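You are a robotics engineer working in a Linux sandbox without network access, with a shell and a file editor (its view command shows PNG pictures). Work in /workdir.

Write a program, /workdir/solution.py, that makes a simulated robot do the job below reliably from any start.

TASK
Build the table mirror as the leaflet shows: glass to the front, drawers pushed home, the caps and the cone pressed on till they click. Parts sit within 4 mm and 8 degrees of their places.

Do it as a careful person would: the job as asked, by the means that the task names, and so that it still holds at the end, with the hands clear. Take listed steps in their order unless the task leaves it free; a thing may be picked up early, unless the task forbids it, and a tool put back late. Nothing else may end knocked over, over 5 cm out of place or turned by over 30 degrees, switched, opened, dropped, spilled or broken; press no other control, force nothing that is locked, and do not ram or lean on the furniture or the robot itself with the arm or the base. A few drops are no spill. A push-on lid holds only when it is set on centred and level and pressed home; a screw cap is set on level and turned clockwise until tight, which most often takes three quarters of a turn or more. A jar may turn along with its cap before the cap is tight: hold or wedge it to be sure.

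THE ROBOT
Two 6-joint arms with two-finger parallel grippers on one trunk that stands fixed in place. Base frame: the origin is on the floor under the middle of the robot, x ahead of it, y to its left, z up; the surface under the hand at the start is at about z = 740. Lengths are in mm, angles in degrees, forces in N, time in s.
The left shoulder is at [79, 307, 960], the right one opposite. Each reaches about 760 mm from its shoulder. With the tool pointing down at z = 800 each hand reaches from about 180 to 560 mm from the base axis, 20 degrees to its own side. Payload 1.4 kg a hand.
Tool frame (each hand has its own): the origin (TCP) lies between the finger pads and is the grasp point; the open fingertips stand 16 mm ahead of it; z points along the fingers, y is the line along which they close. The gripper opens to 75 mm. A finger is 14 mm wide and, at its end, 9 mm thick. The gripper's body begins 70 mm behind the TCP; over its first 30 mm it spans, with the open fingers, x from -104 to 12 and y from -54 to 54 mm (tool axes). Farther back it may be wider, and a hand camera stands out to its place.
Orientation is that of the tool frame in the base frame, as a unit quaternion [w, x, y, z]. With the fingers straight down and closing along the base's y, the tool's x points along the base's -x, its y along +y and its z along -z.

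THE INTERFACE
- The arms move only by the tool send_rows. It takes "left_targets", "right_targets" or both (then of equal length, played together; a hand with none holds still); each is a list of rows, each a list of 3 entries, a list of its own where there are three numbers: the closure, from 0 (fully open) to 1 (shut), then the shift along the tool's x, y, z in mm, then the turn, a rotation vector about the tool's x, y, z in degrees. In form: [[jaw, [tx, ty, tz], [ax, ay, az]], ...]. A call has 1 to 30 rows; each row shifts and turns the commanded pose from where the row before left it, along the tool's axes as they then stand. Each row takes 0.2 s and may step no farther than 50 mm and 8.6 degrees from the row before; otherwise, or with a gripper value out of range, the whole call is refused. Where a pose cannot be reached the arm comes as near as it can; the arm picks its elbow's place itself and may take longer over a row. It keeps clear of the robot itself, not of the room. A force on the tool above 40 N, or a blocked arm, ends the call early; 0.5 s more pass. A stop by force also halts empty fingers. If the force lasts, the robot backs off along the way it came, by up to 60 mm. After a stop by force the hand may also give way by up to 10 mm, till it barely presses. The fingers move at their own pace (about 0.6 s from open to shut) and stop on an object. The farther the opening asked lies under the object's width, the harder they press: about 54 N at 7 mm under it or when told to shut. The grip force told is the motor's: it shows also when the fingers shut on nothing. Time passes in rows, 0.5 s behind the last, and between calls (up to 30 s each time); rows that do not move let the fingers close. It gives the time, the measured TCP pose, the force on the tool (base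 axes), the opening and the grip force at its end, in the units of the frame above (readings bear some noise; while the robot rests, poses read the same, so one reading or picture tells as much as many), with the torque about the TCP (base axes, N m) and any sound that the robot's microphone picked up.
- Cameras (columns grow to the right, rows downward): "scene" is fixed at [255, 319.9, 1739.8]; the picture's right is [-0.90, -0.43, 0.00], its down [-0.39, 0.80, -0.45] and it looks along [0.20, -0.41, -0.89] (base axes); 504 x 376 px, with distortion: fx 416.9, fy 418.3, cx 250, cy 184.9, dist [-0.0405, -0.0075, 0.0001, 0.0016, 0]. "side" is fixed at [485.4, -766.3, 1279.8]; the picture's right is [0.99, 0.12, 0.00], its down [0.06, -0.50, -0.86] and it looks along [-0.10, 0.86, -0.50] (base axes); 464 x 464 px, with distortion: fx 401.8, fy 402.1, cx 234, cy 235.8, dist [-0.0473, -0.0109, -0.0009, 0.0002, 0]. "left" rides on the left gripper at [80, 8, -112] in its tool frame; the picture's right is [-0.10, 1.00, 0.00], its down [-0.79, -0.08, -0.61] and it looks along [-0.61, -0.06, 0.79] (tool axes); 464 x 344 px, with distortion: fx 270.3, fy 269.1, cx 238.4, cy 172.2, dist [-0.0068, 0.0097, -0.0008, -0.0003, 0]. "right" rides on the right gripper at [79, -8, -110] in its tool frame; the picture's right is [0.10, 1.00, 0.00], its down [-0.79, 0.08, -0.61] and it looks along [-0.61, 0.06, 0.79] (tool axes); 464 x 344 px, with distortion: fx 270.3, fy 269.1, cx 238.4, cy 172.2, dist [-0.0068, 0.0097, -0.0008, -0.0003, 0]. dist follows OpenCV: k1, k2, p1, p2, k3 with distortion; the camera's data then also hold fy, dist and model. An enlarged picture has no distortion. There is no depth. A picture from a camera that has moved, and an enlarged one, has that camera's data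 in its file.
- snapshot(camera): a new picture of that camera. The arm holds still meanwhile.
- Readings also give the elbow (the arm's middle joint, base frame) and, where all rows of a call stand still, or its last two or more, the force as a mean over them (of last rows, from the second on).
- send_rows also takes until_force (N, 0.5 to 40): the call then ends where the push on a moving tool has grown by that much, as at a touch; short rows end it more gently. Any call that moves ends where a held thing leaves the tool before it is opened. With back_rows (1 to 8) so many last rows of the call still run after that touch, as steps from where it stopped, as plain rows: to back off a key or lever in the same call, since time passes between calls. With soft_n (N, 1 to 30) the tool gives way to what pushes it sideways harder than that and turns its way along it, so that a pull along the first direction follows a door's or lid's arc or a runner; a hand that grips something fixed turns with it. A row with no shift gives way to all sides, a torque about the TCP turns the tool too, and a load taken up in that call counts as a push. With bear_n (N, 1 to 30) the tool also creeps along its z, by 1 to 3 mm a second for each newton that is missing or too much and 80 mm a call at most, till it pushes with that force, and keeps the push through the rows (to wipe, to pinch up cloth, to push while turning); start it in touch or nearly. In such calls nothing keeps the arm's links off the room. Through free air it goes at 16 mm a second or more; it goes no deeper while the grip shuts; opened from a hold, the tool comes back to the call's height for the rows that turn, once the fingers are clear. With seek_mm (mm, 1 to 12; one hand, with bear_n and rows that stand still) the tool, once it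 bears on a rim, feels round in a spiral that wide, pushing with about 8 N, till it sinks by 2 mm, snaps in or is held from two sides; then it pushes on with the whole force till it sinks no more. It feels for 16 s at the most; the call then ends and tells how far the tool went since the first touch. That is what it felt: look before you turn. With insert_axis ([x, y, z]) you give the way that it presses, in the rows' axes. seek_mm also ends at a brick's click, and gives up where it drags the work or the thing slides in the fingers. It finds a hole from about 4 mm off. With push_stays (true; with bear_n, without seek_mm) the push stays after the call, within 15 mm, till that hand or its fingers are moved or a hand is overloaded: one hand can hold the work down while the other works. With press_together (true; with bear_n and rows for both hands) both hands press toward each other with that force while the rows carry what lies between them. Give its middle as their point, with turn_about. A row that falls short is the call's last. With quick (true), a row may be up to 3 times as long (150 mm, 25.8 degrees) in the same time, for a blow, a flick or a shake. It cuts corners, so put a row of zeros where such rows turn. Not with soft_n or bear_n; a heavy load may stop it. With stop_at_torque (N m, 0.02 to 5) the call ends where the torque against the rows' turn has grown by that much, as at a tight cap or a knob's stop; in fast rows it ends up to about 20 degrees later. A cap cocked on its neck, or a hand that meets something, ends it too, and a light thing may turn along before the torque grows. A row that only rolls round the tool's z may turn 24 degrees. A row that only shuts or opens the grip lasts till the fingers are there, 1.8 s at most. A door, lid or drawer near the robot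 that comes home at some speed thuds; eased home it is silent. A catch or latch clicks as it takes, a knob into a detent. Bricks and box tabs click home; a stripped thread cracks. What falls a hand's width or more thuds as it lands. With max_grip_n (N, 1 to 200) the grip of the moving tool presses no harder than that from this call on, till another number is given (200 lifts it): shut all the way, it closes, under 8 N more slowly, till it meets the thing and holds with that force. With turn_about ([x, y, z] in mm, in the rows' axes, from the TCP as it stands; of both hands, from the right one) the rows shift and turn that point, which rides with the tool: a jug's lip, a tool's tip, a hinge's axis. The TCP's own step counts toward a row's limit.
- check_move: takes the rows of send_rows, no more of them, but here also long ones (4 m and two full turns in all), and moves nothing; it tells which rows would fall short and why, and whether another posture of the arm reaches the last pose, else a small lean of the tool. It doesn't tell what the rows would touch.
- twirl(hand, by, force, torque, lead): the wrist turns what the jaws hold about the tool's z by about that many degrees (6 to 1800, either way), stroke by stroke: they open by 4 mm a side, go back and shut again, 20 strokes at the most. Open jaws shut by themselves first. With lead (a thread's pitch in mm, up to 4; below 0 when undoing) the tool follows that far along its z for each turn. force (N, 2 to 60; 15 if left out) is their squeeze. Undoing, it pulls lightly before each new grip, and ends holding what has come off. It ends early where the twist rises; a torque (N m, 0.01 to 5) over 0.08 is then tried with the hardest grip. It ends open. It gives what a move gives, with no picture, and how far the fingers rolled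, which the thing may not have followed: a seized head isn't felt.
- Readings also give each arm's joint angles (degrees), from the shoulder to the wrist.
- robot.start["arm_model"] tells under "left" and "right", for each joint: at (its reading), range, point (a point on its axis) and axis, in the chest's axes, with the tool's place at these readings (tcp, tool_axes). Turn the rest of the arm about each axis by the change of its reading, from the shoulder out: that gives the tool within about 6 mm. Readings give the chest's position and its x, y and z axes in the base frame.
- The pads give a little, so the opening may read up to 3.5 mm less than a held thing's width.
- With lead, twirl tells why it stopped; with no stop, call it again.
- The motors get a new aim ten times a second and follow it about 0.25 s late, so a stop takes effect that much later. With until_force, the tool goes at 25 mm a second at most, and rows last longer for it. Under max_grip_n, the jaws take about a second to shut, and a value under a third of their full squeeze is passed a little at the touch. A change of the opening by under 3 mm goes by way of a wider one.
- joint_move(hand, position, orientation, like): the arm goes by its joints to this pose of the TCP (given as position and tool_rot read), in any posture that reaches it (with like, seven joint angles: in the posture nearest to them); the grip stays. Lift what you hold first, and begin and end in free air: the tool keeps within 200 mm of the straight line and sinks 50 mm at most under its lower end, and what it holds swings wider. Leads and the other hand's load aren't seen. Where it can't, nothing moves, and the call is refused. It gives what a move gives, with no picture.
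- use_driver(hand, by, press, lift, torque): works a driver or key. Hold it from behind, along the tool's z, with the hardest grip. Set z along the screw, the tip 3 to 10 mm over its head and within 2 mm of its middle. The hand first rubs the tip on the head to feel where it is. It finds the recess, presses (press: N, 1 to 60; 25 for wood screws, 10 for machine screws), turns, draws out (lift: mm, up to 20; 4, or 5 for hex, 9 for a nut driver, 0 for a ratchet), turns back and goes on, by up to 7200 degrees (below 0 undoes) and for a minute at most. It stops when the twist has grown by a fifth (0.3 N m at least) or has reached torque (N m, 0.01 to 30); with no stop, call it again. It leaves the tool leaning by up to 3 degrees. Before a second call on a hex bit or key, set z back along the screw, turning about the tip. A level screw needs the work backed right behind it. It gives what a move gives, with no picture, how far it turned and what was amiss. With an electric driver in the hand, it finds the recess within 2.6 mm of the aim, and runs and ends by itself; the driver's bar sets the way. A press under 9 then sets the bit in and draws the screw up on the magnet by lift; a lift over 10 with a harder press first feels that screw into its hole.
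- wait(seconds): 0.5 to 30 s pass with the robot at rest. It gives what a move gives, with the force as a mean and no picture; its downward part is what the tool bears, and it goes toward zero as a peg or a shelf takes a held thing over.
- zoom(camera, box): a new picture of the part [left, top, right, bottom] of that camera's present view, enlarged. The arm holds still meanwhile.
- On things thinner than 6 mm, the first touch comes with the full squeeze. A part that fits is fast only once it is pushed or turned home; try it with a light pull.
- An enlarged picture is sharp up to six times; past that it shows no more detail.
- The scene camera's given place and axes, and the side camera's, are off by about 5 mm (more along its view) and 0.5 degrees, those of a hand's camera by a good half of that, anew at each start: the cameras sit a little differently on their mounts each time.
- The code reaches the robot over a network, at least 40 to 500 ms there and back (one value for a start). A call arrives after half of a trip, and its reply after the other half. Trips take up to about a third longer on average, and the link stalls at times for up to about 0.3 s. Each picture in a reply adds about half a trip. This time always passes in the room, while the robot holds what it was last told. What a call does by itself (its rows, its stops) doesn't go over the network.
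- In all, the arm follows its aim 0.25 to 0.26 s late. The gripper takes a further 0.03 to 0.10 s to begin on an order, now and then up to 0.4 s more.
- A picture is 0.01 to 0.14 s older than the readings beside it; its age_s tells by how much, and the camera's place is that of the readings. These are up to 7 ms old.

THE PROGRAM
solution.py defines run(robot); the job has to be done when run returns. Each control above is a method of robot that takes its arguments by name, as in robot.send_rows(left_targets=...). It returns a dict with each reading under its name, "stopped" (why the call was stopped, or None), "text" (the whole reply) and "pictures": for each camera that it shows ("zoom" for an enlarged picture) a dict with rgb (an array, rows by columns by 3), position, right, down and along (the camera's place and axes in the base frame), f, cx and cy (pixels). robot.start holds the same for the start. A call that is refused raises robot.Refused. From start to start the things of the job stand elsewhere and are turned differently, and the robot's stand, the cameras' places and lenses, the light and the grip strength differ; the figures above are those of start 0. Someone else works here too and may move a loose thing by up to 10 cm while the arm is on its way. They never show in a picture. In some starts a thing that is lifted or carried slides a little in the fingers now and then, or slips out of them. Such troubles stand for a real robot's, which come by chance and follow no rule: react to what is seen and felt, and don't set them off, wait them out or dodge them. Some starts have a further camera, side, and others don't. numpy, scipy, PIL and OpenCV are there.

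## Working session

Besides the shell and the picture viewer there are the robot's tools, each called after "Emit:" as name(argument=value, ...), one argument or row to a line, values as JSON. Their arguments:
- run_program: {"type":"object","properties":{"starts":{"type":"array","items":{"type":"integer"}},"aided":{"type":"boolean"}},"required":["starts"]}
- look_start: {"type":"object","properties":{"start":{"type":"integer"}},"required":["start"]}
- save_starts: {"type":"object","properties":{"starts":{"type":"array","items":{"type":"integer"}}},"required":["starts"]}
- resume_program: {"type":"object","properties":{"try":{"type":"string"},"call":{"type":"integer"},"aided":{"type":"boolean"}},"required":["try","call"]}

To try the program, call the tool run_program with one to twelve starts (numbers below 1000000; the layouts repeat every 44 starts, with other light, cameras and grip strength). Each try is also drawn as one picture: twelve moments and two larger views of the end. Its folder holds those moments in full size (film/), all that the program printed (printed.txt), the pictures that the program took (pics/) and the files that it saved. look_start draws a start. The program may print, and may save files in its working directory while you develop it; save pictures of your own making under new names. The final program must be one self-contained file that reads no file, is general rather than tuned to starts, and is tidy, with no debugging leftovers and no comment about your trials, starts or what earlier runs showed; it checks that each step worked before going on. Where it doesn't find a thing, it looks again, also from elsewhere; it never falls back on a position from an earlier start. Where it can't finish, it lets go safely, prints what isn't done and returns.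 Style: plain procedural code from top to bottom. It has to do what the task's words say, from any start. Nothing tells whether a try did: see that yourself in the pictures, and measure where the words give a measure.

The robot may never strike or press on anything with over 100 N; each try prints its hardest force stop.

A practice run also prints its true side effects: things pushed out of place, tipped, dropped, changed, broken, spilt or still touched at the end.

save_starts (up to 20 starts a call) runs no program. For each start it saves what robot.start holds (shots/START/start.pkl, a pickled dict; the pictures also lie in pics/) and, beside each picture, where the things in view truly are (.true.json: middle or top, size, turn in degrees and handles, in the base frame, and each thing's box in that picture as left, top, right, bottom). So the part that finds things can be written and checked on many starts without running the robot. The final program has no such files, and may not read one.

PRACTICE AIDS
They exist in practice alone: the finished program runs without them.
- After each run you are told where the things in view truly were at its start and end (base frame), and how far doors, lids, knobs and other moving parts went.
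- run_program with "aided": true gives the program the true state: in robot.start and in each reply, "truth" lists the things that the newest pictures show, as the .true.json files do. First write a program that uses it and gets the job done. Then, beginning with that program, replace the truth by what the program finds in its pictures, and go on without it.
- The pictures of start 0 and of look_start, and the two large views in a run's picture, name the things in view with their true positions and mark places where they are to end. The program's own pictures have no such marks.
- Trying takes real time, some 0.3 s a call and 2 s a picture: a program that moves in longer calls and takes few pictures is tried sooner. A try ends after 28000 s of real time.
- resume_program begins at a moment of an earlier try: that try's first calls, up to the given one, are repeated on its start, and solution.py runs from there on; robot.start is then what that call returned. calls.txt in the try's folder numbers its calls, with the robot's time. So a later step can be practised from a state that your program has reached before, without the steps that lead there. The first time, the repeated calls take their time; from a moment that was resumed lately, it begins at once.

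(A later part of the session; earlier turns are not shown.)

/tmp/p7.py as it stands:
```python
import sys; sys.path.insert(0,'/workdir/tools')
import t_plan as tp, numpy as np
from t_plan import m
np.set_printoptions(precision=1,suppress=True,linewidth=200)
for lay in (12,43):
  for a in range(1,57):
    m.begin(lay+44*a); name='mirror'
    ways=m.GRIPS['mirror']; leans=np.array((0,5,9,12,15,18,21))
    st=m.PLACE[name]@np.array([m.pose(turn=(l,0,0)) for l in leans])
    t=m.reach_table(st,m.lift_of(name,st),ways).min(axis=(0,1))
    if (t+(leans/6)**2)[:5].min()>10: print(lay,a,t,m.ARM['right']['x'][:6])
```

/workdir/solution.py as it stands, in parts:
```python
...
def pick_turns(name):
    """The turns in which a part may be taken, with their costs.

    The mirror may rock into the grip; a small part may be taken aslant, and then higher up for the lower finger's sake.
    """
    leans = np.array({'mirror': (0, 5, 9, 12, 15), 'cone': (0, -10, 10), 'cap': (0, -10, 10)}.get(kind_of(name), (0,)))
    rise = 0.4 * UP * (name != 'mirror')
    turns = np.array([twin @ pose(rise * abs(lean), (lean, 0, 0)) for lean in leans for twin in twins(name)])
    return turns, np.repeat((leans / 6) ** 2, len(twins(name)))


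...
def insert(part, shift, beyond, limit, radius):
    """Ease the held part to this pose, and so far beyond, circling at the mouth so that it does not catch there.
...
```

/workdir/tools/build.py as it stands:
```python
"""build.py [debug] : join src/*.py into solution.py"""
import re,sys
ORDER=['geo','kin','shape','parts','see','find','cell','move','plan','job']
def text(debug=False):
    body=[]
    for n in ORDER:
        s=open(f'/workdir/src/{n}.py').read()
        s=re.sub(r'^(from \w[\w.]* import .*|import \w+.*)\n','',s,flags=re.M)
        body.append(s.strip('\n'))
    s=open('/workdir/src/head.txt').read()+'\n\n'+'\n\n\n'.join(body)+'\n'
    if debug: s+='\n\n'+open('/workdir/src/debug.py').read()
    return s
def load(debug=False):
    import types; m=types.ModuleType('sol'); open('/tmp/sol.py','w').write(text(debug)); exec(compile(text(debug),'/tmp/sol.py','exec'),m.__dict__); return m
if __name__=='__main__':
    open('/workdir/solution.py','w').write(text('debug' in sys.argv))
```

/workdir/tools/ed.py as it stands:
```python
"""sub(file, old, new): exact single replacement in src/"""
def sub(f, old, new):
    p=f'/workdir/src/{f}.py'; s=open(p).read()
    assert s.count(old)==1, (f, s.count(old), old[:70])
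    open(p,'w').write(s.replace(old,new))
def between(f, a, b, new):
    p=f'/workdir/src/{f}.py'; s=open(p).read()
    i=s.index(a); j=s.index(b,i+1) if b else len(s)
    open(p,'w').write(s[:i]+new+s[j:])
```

```bash
cd /workdir && sed -n 54,72p src/parts.py; awk -F'[][]' '$2>=323 && $2<=338' runs/043_start188/debug.txt | cut -c1-200
```

```text
    return edges_where(shape, (shape['n1'] == shape['n2']).all(axis=1))


def mirror_shape():
    tabs = [(box((s * 55, s * 80.5), (-2.35, 2.35), (-TAB_HALF, TAB_HALF)), 'rose') for s in (-1, 1)]
    shape = make_shape([(along_y(turned([(56.6, -4.9), (56.6, 4.9)], n=48)), 'rose')] + tabs,
                       [(along_y(circle(51.1, -4.9, n=48)), FRONT)], skin_step=3)
    glass = (shape['skin'][:, 1] < -4.8) & (np.hypot(shape['skin'][:, 0], shape['skin'][:, 2]) < 52)
    shape['skin_colour'][glass] = ''
    return shape


def stand_shape():
    solids = [(box((-83.7, 83.7), (-62, 62), (0, 3.5)), 'white')]
    for s in (-1, 1):
        xs = (s * 74.2 - 7.8, s * 74.2 + 7.8)
        solids += [(square((s * 40, -45), 13, (3.5, 21.6)), 'wood'), (box(xs, (32.2, 57.8), (3.5, 52)), 'wood'),
                   (box(xs, (32.2, 40.9), (52, 66)), 'wood'), (box(xs, (49.1, 57.8), (52, 66)), 'wood')]
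    return make_shape(solids, [(square((s * 40, -45), 9, (21.6,))[[0, 1, 3, 2]], UP) for s in (-1, 1)])
[323] LOOK r chest found fix [-0.5  0.7  0.1] m 1231/1450 0.63(0.80,0.70,407)
[323]    chest moved [ 0.2 -0.8  0.   0.   0.   0.2] est [ 477.1 -104.7  785. ] y-109.9 t0.0
[323] MEASURE post 2 True 0.85(0.87,0.97,283) off [ 0.   0.  -1.3] inchest [74.4 26.3 51. ] r[   0.4   -0.4 -179.7]
[323] NEXT_STEP t=488
[323] BRING mirror t=488
[323] TAKE mirror right pitch 30 w 9.8 cost 6.2 t=488
[324]   l 17 d[-288.3  207.7   73. ]  p[156.  365.6 996.4] F[ 0.   0.2 -0.4] gap 75.1 
[325]   r 30 d[114.4 -88.4  70.9]  p[ 584.9 -298.1  967.8] F[ 3.4 -0.8  1.1] gap 47.3 
[326]   r 8 d[ 24.6 -24.5 -62.7]  p[ 609.4 -322.6  904.6] F[-1.3  0.1  0.4] gap 47.3 
[328] LOOK r mirror found fix [-0.   0.5  0.4] m 754/920 0.76(0.81,0.90,116)
[328]    mirror moved [ 1.2  1.9  0.3  0.4  0.3 -0.4] inchest [130.9 217.2  63.9] r[ 1.2  0.8 19.6]
[329]   r 6 d[ 11.1  20.8 -35.4] {'until_force': 18} p[ 619.9 -302.3  870.9] F[ 0.4  0.3 -0.2] gap 47.3 
[330] LOOK r mirror found fix [ 0.3 -0.6  0.2] m 416/514
[330]    mirror moved [-0.   0.1 -0.  -0.1  0.  -0. ] inchest [130.8 217.1  63.9] r[ 1.2  0.8 19.6]
[331]   r 2 d[ 2.   4.6 -7.7]  p[ 621.6 -297.4  861.7] F[-4.7  0.2 -0.3] gap 47.3 
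[332]   r 1 d[ 0.4 -0.3  1.5]  p[ 621.5 -297.6  860.9] F[ 2.1 -0.8  0. ] gap 47.3 
[333]   r 1 d[ 0.4 -0.1  2.3]  p[ 622.1 -298.2  864. ] F[ 1.4  0.5 -0.2] gap 47.3 
[334]   r 1 d[0. 0. 0.] {'max_grip_n': 40} p[ 622.2 -297.7  867.4] F[-3.3  0.8  0.8] gap 10.9 
[335]   r 3 d[-6.4  0.  16.9]  p[ 614.2 -298.3  880.5] F[ 5.1 -0.8 -0.3] gap 9.4 
[335] APPROACH t=503
[336]   r 19 d[-32.3 200.5 176.1]  p[ 497.3 -107.5 1030.8] F[ 3.   0.6 -0.1] gap 9.4 
[337]   l 17 d[ -89.5 -370.8   16.8]  p[ 265.6  -15.1 1031. ] F[-1.   2.  -0.8] gap 75.1 
[338] LOOK l chest found fix [-0.6  0.4 -0.1] m 530/708 0.59(0.73,0.73,386)
[338]    chest moved [1.  1.  0.  0.  0.  0.2] est [ 478.  -103.7  785. ] y-109.7 t0.0
```

```bash
cd /workdir && sed -i 's/leans=np.array((0,5,9,12,15,18,21))/leans=np.array((0,5,9,12,15,16,17,18))/' /tmp/p7.py && OMP_NUM_THREADS=1 timeout 500 python3 /tmp/p7.py | cut -c1-60
```

```text
12 3 [inf inf inf inf 3.9 0.4 0.  0. ] [-0.2  0.1 -0.1 -2.6 
12 10 [inf inf inf inf 4.2 0.5 0.  0. ] [ 0.1  0.6  0.  -2.9
12 11 [inf inf inf inf 4.5 0.4 0.  0. ] [ 1.  -0.1 -0.9 -1.9
12 21 [inf inf inf inf inf 4.3 0.5 0. ] [ 0.4  0.2 -0.8 -3.2
12 28 [inf inf inf inf 9.4 1.6 0.  0. ] [-0.5 -0.2 -0.3 -2.4
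12 34 [inf inf inf inf 9.1 1.4 0.  0. ] [ 0.1  0.8 -1.1 -2.8
12 38 [ inf  inf  inf  inf 14.5  2.7  0.2  0. ] [-0.2 -0.6 -
12 49 [inf inf inf inf inf 2.9 0.2 0. ] [ 0.3 -0.  -0.9 -2.2
43 21 [ inf  inf  inf  inf 11.3  2.3  0.2  0. ] [ 0.4  0.2 -
43 28 [inf inf inf inf 5.3 0.9 0.  0. ] [-0.5 -0.2 -0.3 -2.4
43 34 [inf inf inf inf 4.8 0.8 0.  0. ] [ 0.1  0.8 -1.1 -2.8
43 38 [inf inf inf inf 8.4 1.7 0.1 0. ] [-0.2 -0.6 -0.6 -2.3
43 49 [inf inf inf inf 8.5 1.5 0.1 0. ] [ 0.3 -0.  -0.9 -2.2
```

```bash
cd /workdir && python3 - <<'E'
import sys; sys.path.insert(0,'tools')
from ed import *
sub('plan',"(0, 5, 9, 12, 15)","(0, 5, 9, 12, 15, 17)")
E
python3 tools/build.py && rm -rf v/src_055 && cp -r src v/src_055 && cp solution.py v/solution_055.py && python3 -m pyflakes solution.py 2>&1 | head; python3 -c "import solution" ; wc -l solution.py; ls runs | grep -E "start(217|261|236|242|241|232|219|212)$"; ls hook.py 2>&1
```

```text
python3.13: No module named pyflakes
2756 solution.py
ls: cannot access 'hook.py': No such file or directory
```

Emit:
run_program(
  starts=[217,261,236,242,241,232,219,212],
)

```text
start 217: the program ran to its end; ended at 1169 s after 721 calls; force stops 1, the hardest at 43 N; side effects: none; picture: runs/055_start217/film.png
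truly, at the start (base frame, mm): cream drawer chest middle [415.0, -30.0, 785.0], turned 34.0 degrees; green mini drawer middle [263.0, 215.0, 765.0], turned -90.0 degrees; pink mini drawer middle [423.0, 235.0, 765.0], turned -117.0 degrees; purple mini drawer middle [263.0, 125.0, 765.0], turned -90.0 degrees; gold mirror post middle [345.0, -205.0, 805.0], turned -90.0 degrees; gold mirror post middle [345.0, -285.0, 805.0], turned -90.0 degrees; round pink mirror middle [435.0, -245.0, 812.0], turned -90.0 degrees; blue earring dish middle [179.0, -16.0, 754.0], turned 78.0 degrees; white post cap middle [245.0, -180.0, 759.0], turned -90.0 degrees; white post cap middle [257.0, -228.0, 759.0], turned -68.0 degrees; yellow ring cone middle [245.0, -300.0, 773.0], turned -90.0 degrees; wooden parts stand middle [390.0, -245.0, 781.0], turned -90.0 degrees; green felt board middle [335.0, -40.0, 744.0], turned -90.0 degrees; folded lilac t-shirt middle [369.0, -534.0, 769.0], turned -89.0 degrees; folded lilac t-shirt middle [386.0, -529.0, 749.0], turned -91.0 degrees; table mirror leaflet middle [668.0, -79.0, 873.0], turned -85.0 degrees
truly, at the end (base frame, mm): cream drawer chest middle [334.0, -36.0, 785.0], turned -140.0 degrees; green mini drawer middle [380.0, 10.0, 777.0], turned -140.0 degrees; pink mini drawer middle [330.0, -32.0, 777.0], turned -141.0 degrees; purple mini drawer middle [281.0, -72.0, 777.0], turned -140.0 degrees; gold mirror post middle [294.0, -103.0, 853.0], turned -140.0 degrees; gold mirror post middle [408.0, -9.0, 853.0], turned -140.0 degrees; round pink mirror middle [352.0, -55.0, 885.0], turned -140.0 degrees; blue earring dish middle [352.0, 3.0, 808.0], turned 39.0 degrees; white post cap middle [294.0, -103.0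, 910.0], turned -155.0 degrees; white post cap middle [408.0, -9.0, 910.0], turned -120.0 degrees; yellow ring cone middle [282.0, -51.0, 825.0], turned -50.0 degrees; folded lilac t-shirt middle [369.0, -534.0, 769.0], turned -89.0 degrees; wooden parts stand middle [390.0, -245.0, 781.0], turned -90.0 degrees; white washing basket middle [425.0, 440.0, 785.0], turned 180.0 degrees; folded lilac t-shirt middle [386.0, -529.0, 749.0], turned -91.0 degrees; lilac t-shirt middle [448.0, 448.0, 788.0]
Trouble: the left arm was stopped: stopped in row 9 (left hand): the force on the tool passed its limit at 43 N (the readings are from after the stop); the commanded pose is now the measured one
Trouble: the green drawer cannot be brought to its place
Trouble: the green drawer has left the fingers
Trouble: the cap 1 does not go into its seat
The mirror is built.

start 261: the program ran to its end; ended at 935 s after 576 calls; force stops 0; side effects: none; picture: runs/055_start261/film.png
truly, at the start (base frame, mm): cream drawer chest middle [415.0, -30.0, 785.0], turned 34.0 degrees; green mini drawer middle [263.0, 215.0, 765.0], turned -90.0 degrees; pink mini drawer middle [423.0, 235.0, 765.0], turned -117.0 degrees; purple mini drawer middle [263.0, 125.0, 765.0], turned -90.0 degrees; gold mirror post middle [345.0, -205.0, 805.0], turned -90.0 degrees; gold mirror post middle [345.0, -285.0, 805.0], turned -90.0 degrees; round pink mirror middle [435.0, -245.0, 812.0], turned -90.0 degrees; blue earring dish middle [179.0, -16.0, 754.0], turned 78.0 degrees; white post cap middle [245.0, -180.0, 759.0], turned -90.0 degrees; white post cap middle [257.0, -228.0, 759.0], turned -68.0 degrees; yellow ring cone middle [245.0, -300.0, 773.0], turned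 -90.0 degrees; wooden parts stand middle [390.0, -245.0, 781.0], turned -90.0 degrees; green felt board middle [335.0, -40.0, 744.0], turned -90.0 degrees; folded lilac t-shirt middle [369.0, -534.0, 769.0], turned -89.0 degrees; folded lilac t-shirt middle [386.0, -529.0, 749.0], turned -91.0 degrees; table mirror leaflet middle [668.0, -78.0, 873.0], turned -85.0 degrees
truly, at the end (base frame, mm): cream drawer chest middle [371.0, -35.0, 785.0], turned -130.0 degrees; green mini drawer middle [407.0, 18.0, 777.0], turned -130.0 degrees; pink mini drawer middle [367.0, -31.0, 777.0], turned -130.0 degrees; purple mini drawer middle [325.0, -80.0, 777.0], turned -130.0 degrees; gold mirror post middle [343.0, -109.0, 853.0], turned -131.0 degrees; gold mirror post middle [439.0, 4.0, 853.0], turned -130.0 degrees; round pink mirror middle [391.0, -52.0, 885.0], turned -130.0 degrees; blue earring dish middle [383.0, 8.0, 808.0], turned -23.0 degrees; white post cap middle [343.0, -109.0, 910.0], turned -130.0 degrees; white post cap middle [439.0, 4.0, 910.0], turned -124.0 degrees; yellow ring cone middle [322.0, -59.0, 825.0], turned 157.0 degrees; folded lilac t-shirt middle [369.0, -534.0, 769.0], turned -89.0 degrees; wooden parts stand middle [390.0, -245.0, 781.0], turned -90.0 degrees; white washing basket middle [425.0, 440.0, 785.0], turned -180.0 degrees; lilac t-shirt middle [447.0, 448.0, 788.0]; folded lilac t-shirt middle [386.0, -529.0, 749.0], turned -91.0 degrees
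Trouble: the green drawer has left the fingers
The mirror is built.

start 236: the program ran to its end; ended at 936 s after 508 calls; force stops 0; side effects: none; picture: runs/055_start236/film.png
truly, at the start (base frame, mm): cream drawer chest middle [307.0, 34.0, 785.0], turned 1.0 degrees; green mini drawer middle [242.0, 265.0, 765.0], turned -90.0 degrees; pink mini drawer middle [389.0, 264.0, 765.0], turned -90.0 degrees; purple mini drawer middle [237.0, 162.0, 765.0], turned 19.0 degrees; gold mirror post middle [322.0, -156.0, 805.0], turned -90.0 degrees; gold mirror post middle [322.0, -236.0, 805.0], turned -90.0 degrees; round pink mirror middle [412.0, -196.0, 812.0], turned -90.0 degrees; blue earring dish middle [462.0, -41.0, 756.0], turned -94.0 degrees; white post cap middle [222.0, -130.0, 759.0], turned -90.0 degrees; white post cap middle [222.0, -190.0, 759.0], turned -90.0 degrees; yellow ring cone middle [222.0, -250.0, 773.0], turned -90.0 degrees; wooden parts stand middle [367.0, -196.0, 781.0], turned -90.0 degrees; green felt board middle [313.0, 9.0, 744.0], turned -90.0 degrees; folded lilac t-shirt middle [369.0, -484.0, 769.0], turned -89.0 degrees; folded lilac t-shirt middle [386.0, -479.0, 749.0], turned -91.0 degrees; table mirror leaflet middle [633.0, 14.0, 873.0], turned -82.0 degrees
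truly, at the end (base frame, mm): cream drawer chest middle [400.0, 3.0, 785.0], turned -88.0 degrees; green mini drawer middle [391.0, 68.0, 777.0], turned -88.0 degrees; pink mini drawer middle [393.0, 4.0, 777.0], turned -88.0 degrees; purple mini drawer middle [393.0, -61.0, 777.0], turned -87.0 degrees; gold mirror post middle [424.0, 77.0, 854.0], turned -88.0 degrees; gold mirror post middle [428.0, -70.0, 853.0], turned -88.0 degrees; round pink mirror middle [426.0, 3.0, 885.0], turned -88.0 degrees; blue earring dish middle [379.0, 42.0, 808.0], turned 146.0 degrees; white post cap middle [428.0, -70.0, 910.0], turned -179.0 degrees; white post cap middle [424.0, 76.0, 910.0], turned -44.0 degrees; yellow ring cone middle [379.0, -47.0, 825.0], turned 62.0 degrees; folded lilac t-shirt middle [369.0, -484.0, 769.0], turned -89.0 degrees; folded lilac t-shirt middle [386.0, -479.0, 749.0], turned -91.0 degrees; wooden parts stand middle [367.0, -196.0, 781.0], turned -90.0 degrees; white washing basket middle [425.0, 490.0, 785.0], turned 180.0 degrees; lilac t-shirt middle [448.0, 498.0, 788.0]
Trouble: the cone cannot be put there as it lies in the fingers
The mirror is built.

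start 242: the program ran to its end; ended at 884 s after 534 calls; force stops 0; side effects: none; picture: runs/055_start242/film.png
truly, at the start (base frame, mm): cream drawer chest middle [394.0, -105.0, 785.0], turned 171.0 degrees; green mini drawer middle [263.0, 148.0, 765.0], turned -90.0 degrees; pink mini drawer middle [410.0, 148.0, 765.0], turned -90.0 degrees; purple mini drawer middle [263.0, 58.0, 765.0], turned -90.0 degrees; gold mirror post middle [344.0, -272.0, 805.0], turned -90.0 degrees; gold mirror post middle [344.0, -352.0, 805.0], turned -90.0 degrees; round pink mirror middle [434.0, -312.0, 812.0], turned -90.0 degrees; blue earring dish middle [394.0, 33.0, 756.0], turned 135.0 degrees; white post cap middle [244.0, -247.0, 759.0], turned -90.0 degrees; white post cap middle [244.0, -307.0, 759.0], turned -90.0 degrees; yellow ring cone middle [244.0, -367.0, 773.0], turned -90.0 degrees; green felt board middle [334.0, -107.0, 744.0], turned -90.0 degrees; wooden parts stand middle [389.0, -312.0, 781.0], turned -90.0 degrees; folded lilac t-shirt middle [369.0, -634.0, 769.0], turned -89.0 degrees; folded lilac t-shirt middle [386.0, -629.0, 749.0], turned -91.0 degrees; table mirror leaflet middle [637.0, -63.0, 873.0], turned -97.0 degrees
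truly, at the end (base frame, mm): cream drawer chest middle [399.0, -88.0, 785.0], turned -92.0 degrees; green mini drawer middle [395.0, -24.0, 777.0], turned -92.0 degrees; pink mini drawer middle [393.0, -89.0, 777.0], turned -92.0 degrees; purple mini drawer middle [390.0, -153.0, 777.0], turned -92.0 degrees; gold mirror post middle [423.0, -163.0, 853.0], turned -92.0 degrees; gold mirror post middle [428.0, -15.0, 853.0], turned 88.0 degrees; round pink mirror middle [425.0, -89.0, 885.0], turned -92.0 degrees; blue earring dish middle [381.0, -48.0, 808.0], turned -1.0 degrees; white post cap middle [423.0, -163.0, 910.0], turned 178.0 degrees; white post cap middle [428.0, -15.0, 910.0], turned -78.0 degrees; yellow ring cone middle [376.0, -137.0, 825.0], turned -5.0 degrees; wooden parts stand middle [389.0, -312.0, 781.0], turned -90.0 degrees; white washing basket middle [425.0, 340.0, 785.0], turned -180.0 degrees; lilac t-shirt middle [447.0, 348.0, 788.0]; green felt board middle [334.0, -107.0, 744.0], turned -90.0 degrees; folded lilac t-shirt middle [369.0, -634.0, 769.0], turned -89.0 degrees
Trouble: the green drawer is not seen where it was
The mirror is built.

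start 241: the program ran to its end; ended at 1065 s after 632 calls; force stops 0; side effects: none; picture: runs/055_start241/film.png
truly, at the start (base frame, mm): cream drawer chest middle [378.0, 11.0, 785.0], turned -28.0 degrees; green mini drawer middle [284.0, 289.0, 765.0], turned -94.0 degrees; pink mini drawer middle [431.0, 279.0, 765.0], turned -94.0 degrees; purple mini drawer middle [278.0, 199.0, 765.0], turned -94.0 degrees; gold mirror post middle [339.0, -136.0, 805.0], turned -94.0 degrees; gold mirror post middle [333.0, -216.0, 805.0], turned -94.0 degrees; round pink mirror middle [426.0, -182.0, 812.0], turned -94.0 degrees; blue earring dish middle [482.0, 175.0, 756.0], turned -153.0 degrees; white post cap middle [240.0, -104.0, 759.0], turned -94.0 degrees; white post cap middle [236.0, -164.0, 759.0], turned -94.0 degrees; yellow ring cone middle [239.0, -214.0, 773.0], turned 4.0 degrees; wooden parts stand middle [381.0, -179.0, 781.0], turned -94.0 degrees; green felt board middle [339.0, 30.0, 744.0], turned -94.0 degrees; folded lilac t-shirt middle [369.0, -484.0, 769.0], turned -89.0 degrees; table mirror leaflet middle [669.0, -46.0, 873.0], turned -95.0 degrees; folded lilac t-shirt middle [386.0, -479.0, 749.0], turned -91.0 degrees
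truly, at the end (base frame, mm): cream drawer chest middle [375.0, 42.0, 785.0], turned -154.0 degrees; green mini drawer middle [431.0, 76.0, 777.0], turned -154.0 degrees; pink mini drawer middle [372.0, 48.0, 777.0], turned -155.0 degrees; purple mini drawer middle [315.0, 20.0, 777.0], turned -154.0 degrees; gold mirror post middle [321.0, -13.0, 854.0], turned 26.0 degrees; gold mirror post middle [453.0, 51.0, 853.0], turned -154.0 degrees; round pink mirror middle [387.0, 19.0, 885.0], turned -154.0 degrees; blue earring dish middle [403.0, 76.0, 808.0], turned 66.0 degrees; white post cap middle [321.0, -13.0, 910.0], turned 111.0 degrees; white post cap middle [453.0, 51.0, 910.0], turned -9.0 degrees; yellow ring cone middle [321.0, 40.0, 825.0], turned 2.0 degrees; folded lilac t-shirt middle [369.0, -484.0, 769.0], turned -89.0 degrees; folded lilac t-shirt middle [386.0, -479.0, 749.0], turned -91.0 degrees; white washing basket middle [425.0, 490.0, 785.0], turned 180.0 degrees; wooden parts stand middle [381.0, -179.0, 781.0], turned -94.0 degrees; lilac t-shirt middle [448.0, 498.0, 788.0]
Trouble: the cap 2 does not go into its seat
The mirror is built.

start 232: the program ran to its end; ended at 784 s after 501 calls; force stops 0; side effects: none; picture: runs/055_start232/film.png
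truly, at the start (base frame, mm): cream drawer chest middle [469.0, -79.0, 785.0], turned 39.0 degrees; green mini drawer middle [463.0, 165.0, 765.0], turned -90.0 degrees; pink mini drawer middle [610.0, 165.0, 765.0], turned -90.0 degrees; purple mini drawer middle [463.0, 75.0, 765.0], turned -90.0 degrees; gold mirror post middle [545.0, -255.0, 805.0], turned -90.0 degrees; gold mirror post middle [545.0, -335.0, 805.0], turned -90.0 degrees; round pink mirror middle [635.0, -295.0, 812.0], turned -90.0 degrees; blue earring dish middle [578.0, 62.0, 756.0], turned 85.0 degrees; white post cap middle [445.0, -230.0, 759.0], turned -90.0 degrees; white post cap middle [445.0, -290.0, 759.0], turned -90.0 degrees; yellow ring cone middle [445.0, -350.0, 773.0], turned -90.0 degrees; white washing basket middle [625.0, 390.0, 785.0], turned -180.0 degrees; lilac t-shirt middle [647.0, 398.0, 788.0]; wooden parts stand middle [590.0, -295.0, 781.0], turned -90.0 degrees; green felt board middle [535.0, -90.0, 744.0], turned -90.0 degrees
truly, at the end (base frame, mm): cream drawer chest middle [467.0, -95.0, 785.0], turned -90.0 degrees; green mini drawer middle [459.0, -31.0, 777.0], turned -91.0 degrees; pink mini drawer middle [460.0, -95.0, 777.0], turned -90.0 degrees; purple mini drawer middle [460.0, -158.0, 777.0], turned -90.0 degrees; gold mirror post middle [493.0, -169.0, 853.0], turned -90.0 degrees; gold mirror post middle [493.0, -21.0, 854.0], turned 90.0 degrees; round pink mirror middle [493.0, -96.0, 885.0], turned -90.0 degrees; blue earring dish middle [447.0, -55.0, 808.0], turned 115.0 degrees; white post cap middle [493.0, -169.0, 910.0], turned 76.0 degrees; white post cap middle [493.0, -22.0, 910.0], turned -14.0 degrees; yellow ring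 cone middle [445.0, -145.0, 825.0], turned -165.0 degrees
Trouble: the mirror lies too far out for this grip
The mirror is built.

start 219: the program ran to its end; ended at 1005 s after 531 calls; force stops 0; side effects: none; picture: runs/055_start219/film.png
truly, at the start (base frame, mm): cream drawer chest middle [458.0, 20.0, 785.0], turned 83.0 degrees; green mini drawer middle [469.0, 284.0, 765.0], turned -116.0 degrees; pink mini drawer middle [610.0, 265.0, 765.0], turned -90.0 degrees; purple mini drawer middle [463.0, 175.0, 765.0], turned -90.0 degrees; gold mirror post middle [545.0, -155.0, 805.0], turned -90.0 degrees; gold mirror post middle [545.0, -235.0, 805.0], turned -90.0 degrees; round pink mirror middle [635.0, -195.0, 812.0], turned -90.0 degrees; blue earring dish middle [696.0, 153.0, 753.0], turned 152.0 degrees; white post cap middle [445.0, -130.0, 759.0], turned -90.0 degrees; white post cap middle [445.0, -190.0, 759.0], turned -90.0 degrees; yellow ring cone middle [445.0, -250.0, 773.0], turned -90.0 degrees; folded lilac t-shirt middle [569.0, -484.0, 769.0], turned -89.0 degrees; folded lilac t-shirt middle [586.0, -479.0, 749.0], turned -91.0 degrees; white washing basket middle [625.0, 490.0, 785.0], turned -180.0 degrees; lilac t-shirt middle [647.0, 498.0, 788.0]
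truly, at the end (base frame, mm): cream drawer chest middle [487.0, -9.0, 785.0], turned -110.0 degrees; green mini drawer middle [504.0, 54.0, 777.0], turned -110.0 degrees; pink mini drawer middle [481.0, -6.0, 777.0], turned -109.0 degrees; purple mini drawer middle [459.0, -65.0, 777.0], turned -110.0 degrees; gold mirror post middle [486.0, -87.0, 853.0], turned -110.0 degrees; gold mirror post middle [538.0, 51.0, 853.0], turned -110.0 degrees; round pink mirror middle [512.0, -17.0, 885.0], turned -110.0 degrees; blue earring dish middle [483.0, 36.0, 808.0], turned 162.0 degrees; white post cap middle [486.0, -87.0, 910.0], turned -13.0 degrees; white post cap middle [538.0, 51.0, 910.0], turned -125.0 degrees; yellow ring cone middle [449.0, -48.0, 825.0], turned 174.0 degrees
Trouble: the dish lies too far out for this grip
Trouble: the cap 1 is not seen where it was
The mirror is built.

start 212: the program ran to its end; ended at 905 s after 529 calls; force stops 0; side effects: none; picture: runs/055_start212/film.png
truly, at the start (base frame, mm): cream drawer chest middle [503.0, 115.0, 785.0], turned 31.0 degrees; green mini drawer middle [387.0, 349.0, 765.0], turned -93.0 degrees; pink mini drawer middle [534.0, 342.0, 765.0], turned -93.0 degrees; purple mini drawer middle [383.0, 259.0, 765.0], turned -93.0 degrees; gold mirror post middle [449.0, -75.0, 805.0], turned -93.0 degrees; gold mirror post middle [445.0, -154.0, 805.0], turned -93.0 degrees; round pink mirror middle [537.0, -119.0, 812.0], turned -93.0 degrees; blue earring dish middle [309.0, 70.0, 756.0], turned -127.0 degrees; white post cap middle [350.0, -45.0, 759.0], turned -93.0 degrees; white post cap middle [359.0, -96.0, 759.0], turned -91.0 degrees; yellow ring cone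 middle [344.0, -165.0, 773.0], turned -93.0 degrees; green felt board middle [447.0, 91.0, 744.0], turned -93.0 degrees; folded lilac t-shirt middle [469.0, -434.0, 769.0], turned -89.0 degrees; folded lilac t-shirt middle [486.0, -429.0, 749.0], turned -91.0 degrees; wooden parts stand middle [492.0, -117.0, 781.0], turned -93.0 degrees
truly, at the end (base frame, mm): cream drawer chest middle [506.0, 92.0, 785.0], turned -93.0 degrees; green mini drawer middle [503.0, 155.0, 777.0], turned -93.0 degrees; pink mini drawer middle [500.0, 91.0, 777.0], turned -93.0 degrees; purple mini drawer middle [496.0, 28.0, 777.0], turned -94.0 degrees; gold mirror post middle [536.0, 164.0, 853.0], turned -93.0 degrees; gold mirror post middle [529.0, 17.0, 853.0], turned -93.0 degrees; round pink mirror middle [533.0, 91.0, 885.0], turned -93.0 degrees; blue earring dish middle [489.0, 132.0, 808.0], turned 156.0 degrees; white post cap middle [529.0, 17.0, 910.0], turned -125.0 degrees; white post cap middle [536.0, 164.0, 910.0], turned 177.0 degrees; yellow ring cone middle [482.0, 43.0, 825.0], turned -5.0 degrees; folded lilac t-shirt middle [469.0, -434.0, 769.0], turned -89.0 degrees; folded lilac t-shirt middle [486.0, -429.0, 749.0], turned -91.0 degrees
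Trouble: the chest is not seen where it was
Trouble: the cap 2 is not seen where it was
The mirror is built.
```

```bash
cd /workdir; cat > tools/chk.py <<'E'
"""rows: start chest(x,y,yaw) then x,y,z of green pink purple post post mirror(+yaw) dish cap cap cone"""
import sys,numpy as np
WANT={'green':(-64,-7.5,777),'pink':(0,-7.5,777),'purple':(64,-7.5,777),'post':(74,26.5,853),'mirror':(0,26,885),'dish':(-40,-19,808),'cap':(74,26.5,910),'cone':(50,-22,825)}
for l in sys.stdin:
    if not l.strip(): continue
    v=list(map(float,l.split())); s,cx,cy,yaw=v[:4]; v=v[4:]; a=np.radians(yaw); R=np.array([[np.cos(a),np.sin(a)],[-np.sin(a),np.cos(a)]]); out=[]
    for n in 'green pink purple post post mirror dish cap cap cone'.split():
        p,v=v[:3],v[3:]; q=np.r_[R@(np.array(p[:2])-(cx,cy)),p[2]]
        if n in('post','cap'): q[0]=abs(q[0])
        out.append(f'{n}:{np.linalg.norm(q-WANT[n]):.1f}')
        if n=='mirror': out.append(f'turn:{v[0]-yaw:.0f}'); v=v[1:]
    print(int(s),*out)
E
python3 tools/chk.py <<'E'
217 334 -36 -140 380 10 777 330 -32 777 281 -72 777 294 -103 853 408 -9 853 352 -55 885 -140 352 3 808 294 -103 910 408 -9 910 282 -51 825
261 371 -35 -130 407 18 777 367 -31 777 325 -80 777 343 -109 853 439 4 853 391 -52 885 -130 383 8 808 343 -109 910 439 4 910 322 -59 825
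236 400 3 -88 391 68 777 393 4 777 393 -61 777 424 77 854 428 -70 853 426 3 885 -88 379 42 808 428 -70 910 424 76 910 379 -47 825
242 399 -88 -92 395 -24 777 393 -89 777 390 -153 777 423 -163 853 428 -15 853 425 -89 885 -92 381 -48 808 423 -163 910 428 -15 910 376 -137 825
241 375 42 -154 431 76 777 372 48 777 315 20 777 321 -13 854 453 51 853 387 19 885 -154 403 76 808 321 -13 910 453 51 910 321 40 825
232 467 -95 -90 459 -31 777 460 -95 777 460 -158 777 493 -169 853 493 -21 854 493 -96 885 -90 447 -55 808 493 -169 910 493 -22 910 445 -145 825
219 487 -9 -110 504 54 777 481 -6 777 459 -65 777 486 -87 853 538 51 853 512 -17 885 -110 483 36 808 486 -87 910 538 51 910 449 -48 825
212 506 92 -93 503 155 777 500 91 777 496 28 777 536 164 853 529 17 853 533 91 885 -93 489 132 808 529 17 910 536 164 910 482 43 825
E
```

```text
217 green:2.0 pink:1.9 purple:1.0 post:0.9 post:0.4 mirror:1.6 turn:0 dish:1.3 cap:0.9 cap:0.4 cone:0.5
261 green:1.0 pink:1.9 purple:1.2 post:0.8 post:0.7 mirror:0.3 turn:0 dish:0.9 cap:0.8 cap:0.7 cone:0.2
236 green:1.5 pink:1.4 purple:1.8 post:1.3 post:1.1 mirror:0.9 turn:0 dish:0.7 cap:1.1 cap:1.9 cone:1.1
242 green:1.3 pink:2.0 purple:1.5 post:0.2 post:0.1 mirror:0.1 turn:0 dish:0.8 cap:0.2 cap:0.1 cone:0.8
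241 green:1.9 pink:0.8 purple:1.1 post:1.8 post:0.4 mirror:0.7 turn:0 dish:0.7 cap:1.5 cap:0.4 cone:0.6
232 green:0.5 pink:0.5 purple:1.1 post:0.5 post:1.1 mirror:1.0 turn:0 dish:1.0 cap:0.5 cap:1.1 cone:0.0
219 green:2.2 pink:1.1 purple:1.8 post:0.8 post:0.9 mirror:1.1 turn:0 dish:0.9 cap:0.8 cap:0.9 cone:0.5
212 green:1.7 pink:2.0 purple:1.0 post:0.6 post:0.5 mirror:1.1 turn:0 dish:0.9 cap:0.5 cap:0.6 cone:0.6
```

View /workdir/runs/055_start217/film.png

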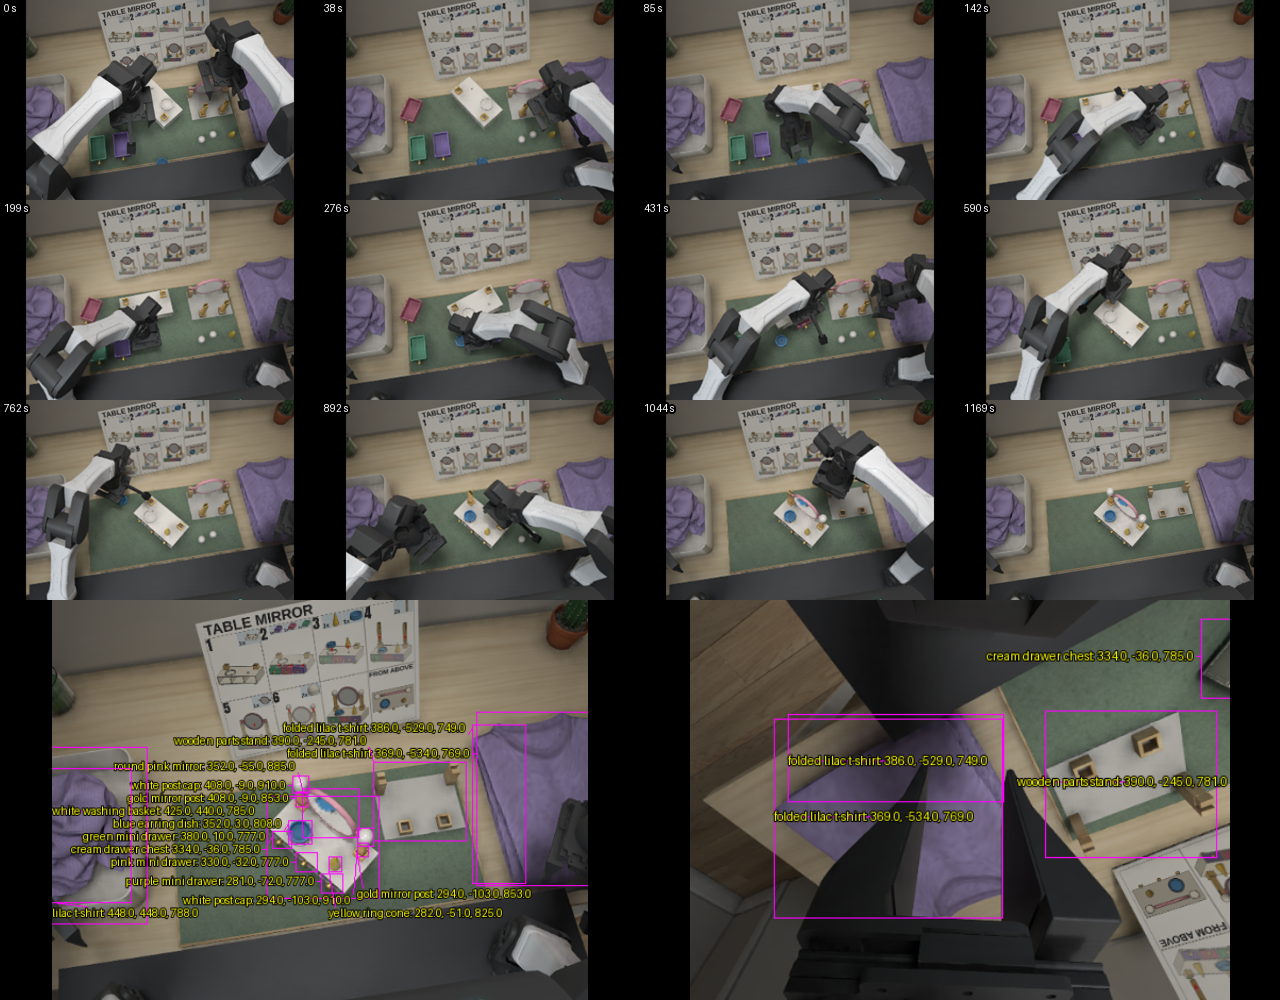

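```bash
cd /workdir && ls runs/055_start217; grep -n "wait" runs/055_start217/calls.txt | head; head -3 runs/055_start217/calls.txt; ls runs/055_start217/pics | wc -l; grep -n wait runs/055_start241/calls.txt
```

```text
calls.txt
film
film.png
pics
printed.txt
solution.py
1:1 1.1 s wait
4:4 2.9 s wait
95:95 160.6 s wait
304:304 493.4 s wait
367:367 607.6 s wait
678:678 1107.9 s wait
1 1.1 s wait
2 1.1 s snapshot
3 1.3 s snapshot
688
1:1 1.2 s wait
4:4 3.7 s wait
588:588 983.9 s wait
```

```bash
cd /workdir && sed -n 78,100p runs/055_start217/calls.txt | tr '\n' ';'; echo; ls runs/055_start217/pics | grep png | awk -F_ '$1>=78 && $1<=104' | tr '\n' ' '
```

```text
78 125.8 s send_rows;79 132.7 s send_rows;80 139.3 s send_rows;81 142.4 s send_rows;82 142.5 s snapshot;83 143.0 s zoom;84 145.5 s send_rows;85 145.6 s snapshot;86 146.9 s send_rows;87 148.2 s send_rows;88 149.6 s send_rows;89 153.5 s send_rows;90 153.6 s snapshot;91 155.2 s send_rows;92 155.2 s snapshot;93 155.6 s zoom;94 159.1 s send_rows;95 160.6 s wait;96 161.4 s send_rows;97 162.4 s send_rows;98 165.0 s send_rows;99 171.0 s send_rows;100 171.1 s snapshot;
078_right.png 080_right.png 081_zoom.png 083_right.png 084_zoom.png 090_right.png 091_zoom.png 099_left.png 100_zoom.png 102_left.png 
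```

```bash
cd /workdir; cmp solution.py v/solution_055.py && echo same; wc -l solution.py; cat tools/chk.py; ls runs | tail -12
```

```text
same
2756 solution.py
"""rows: start chest(x,y,yaw) then x,y,z of green pink purple post post mirror(+yaw) dish cap cap cone"""
import sys,numpy as np
WANT={'green':(-64,-7.5,777),'pink':(0,-7.5,777),'purple':(64,-7.5,777),'post':(74,26.5,853),'mirror':(0,26,885),'dish':(-40,-19,808),'cap':(74,26.5,910),'cone':(50,-22,825)}
for l in sys.stdin:
    if not l.strip(): continue
    v=list(map(float,l.split())); s,cx,cy,yaw=v[:4]; v=v[4:]; a=np.radians(yaw); R=np.array([[np.cos(a),np.sin(a)],[-np.sin(a),np.cos(a)]]); out=[]
    for n in 'green pink purple post post mirror dish cap cap cone'.split():
        p,v=v[:3],v[3:]; q=np.r_[R@(np.array(p[:2])-(cx,cy)),p[2]]
        if n in('post','cap'): q[0]=abs(q[0])
        out.append(f'{n}:{np.linalg.norm(q-WANT[n]):.1f}')
        if n=='mirror': out.append(f'turn:{v[0]-yaw:.0f}'); v=v[1:]
    print(int(s),*out)
054_start349
054_start41
054_start66
054_start85
055_start212
055_start217
055_start219
055_start232
055_start236
055_start241
055_start242
055_start261
```

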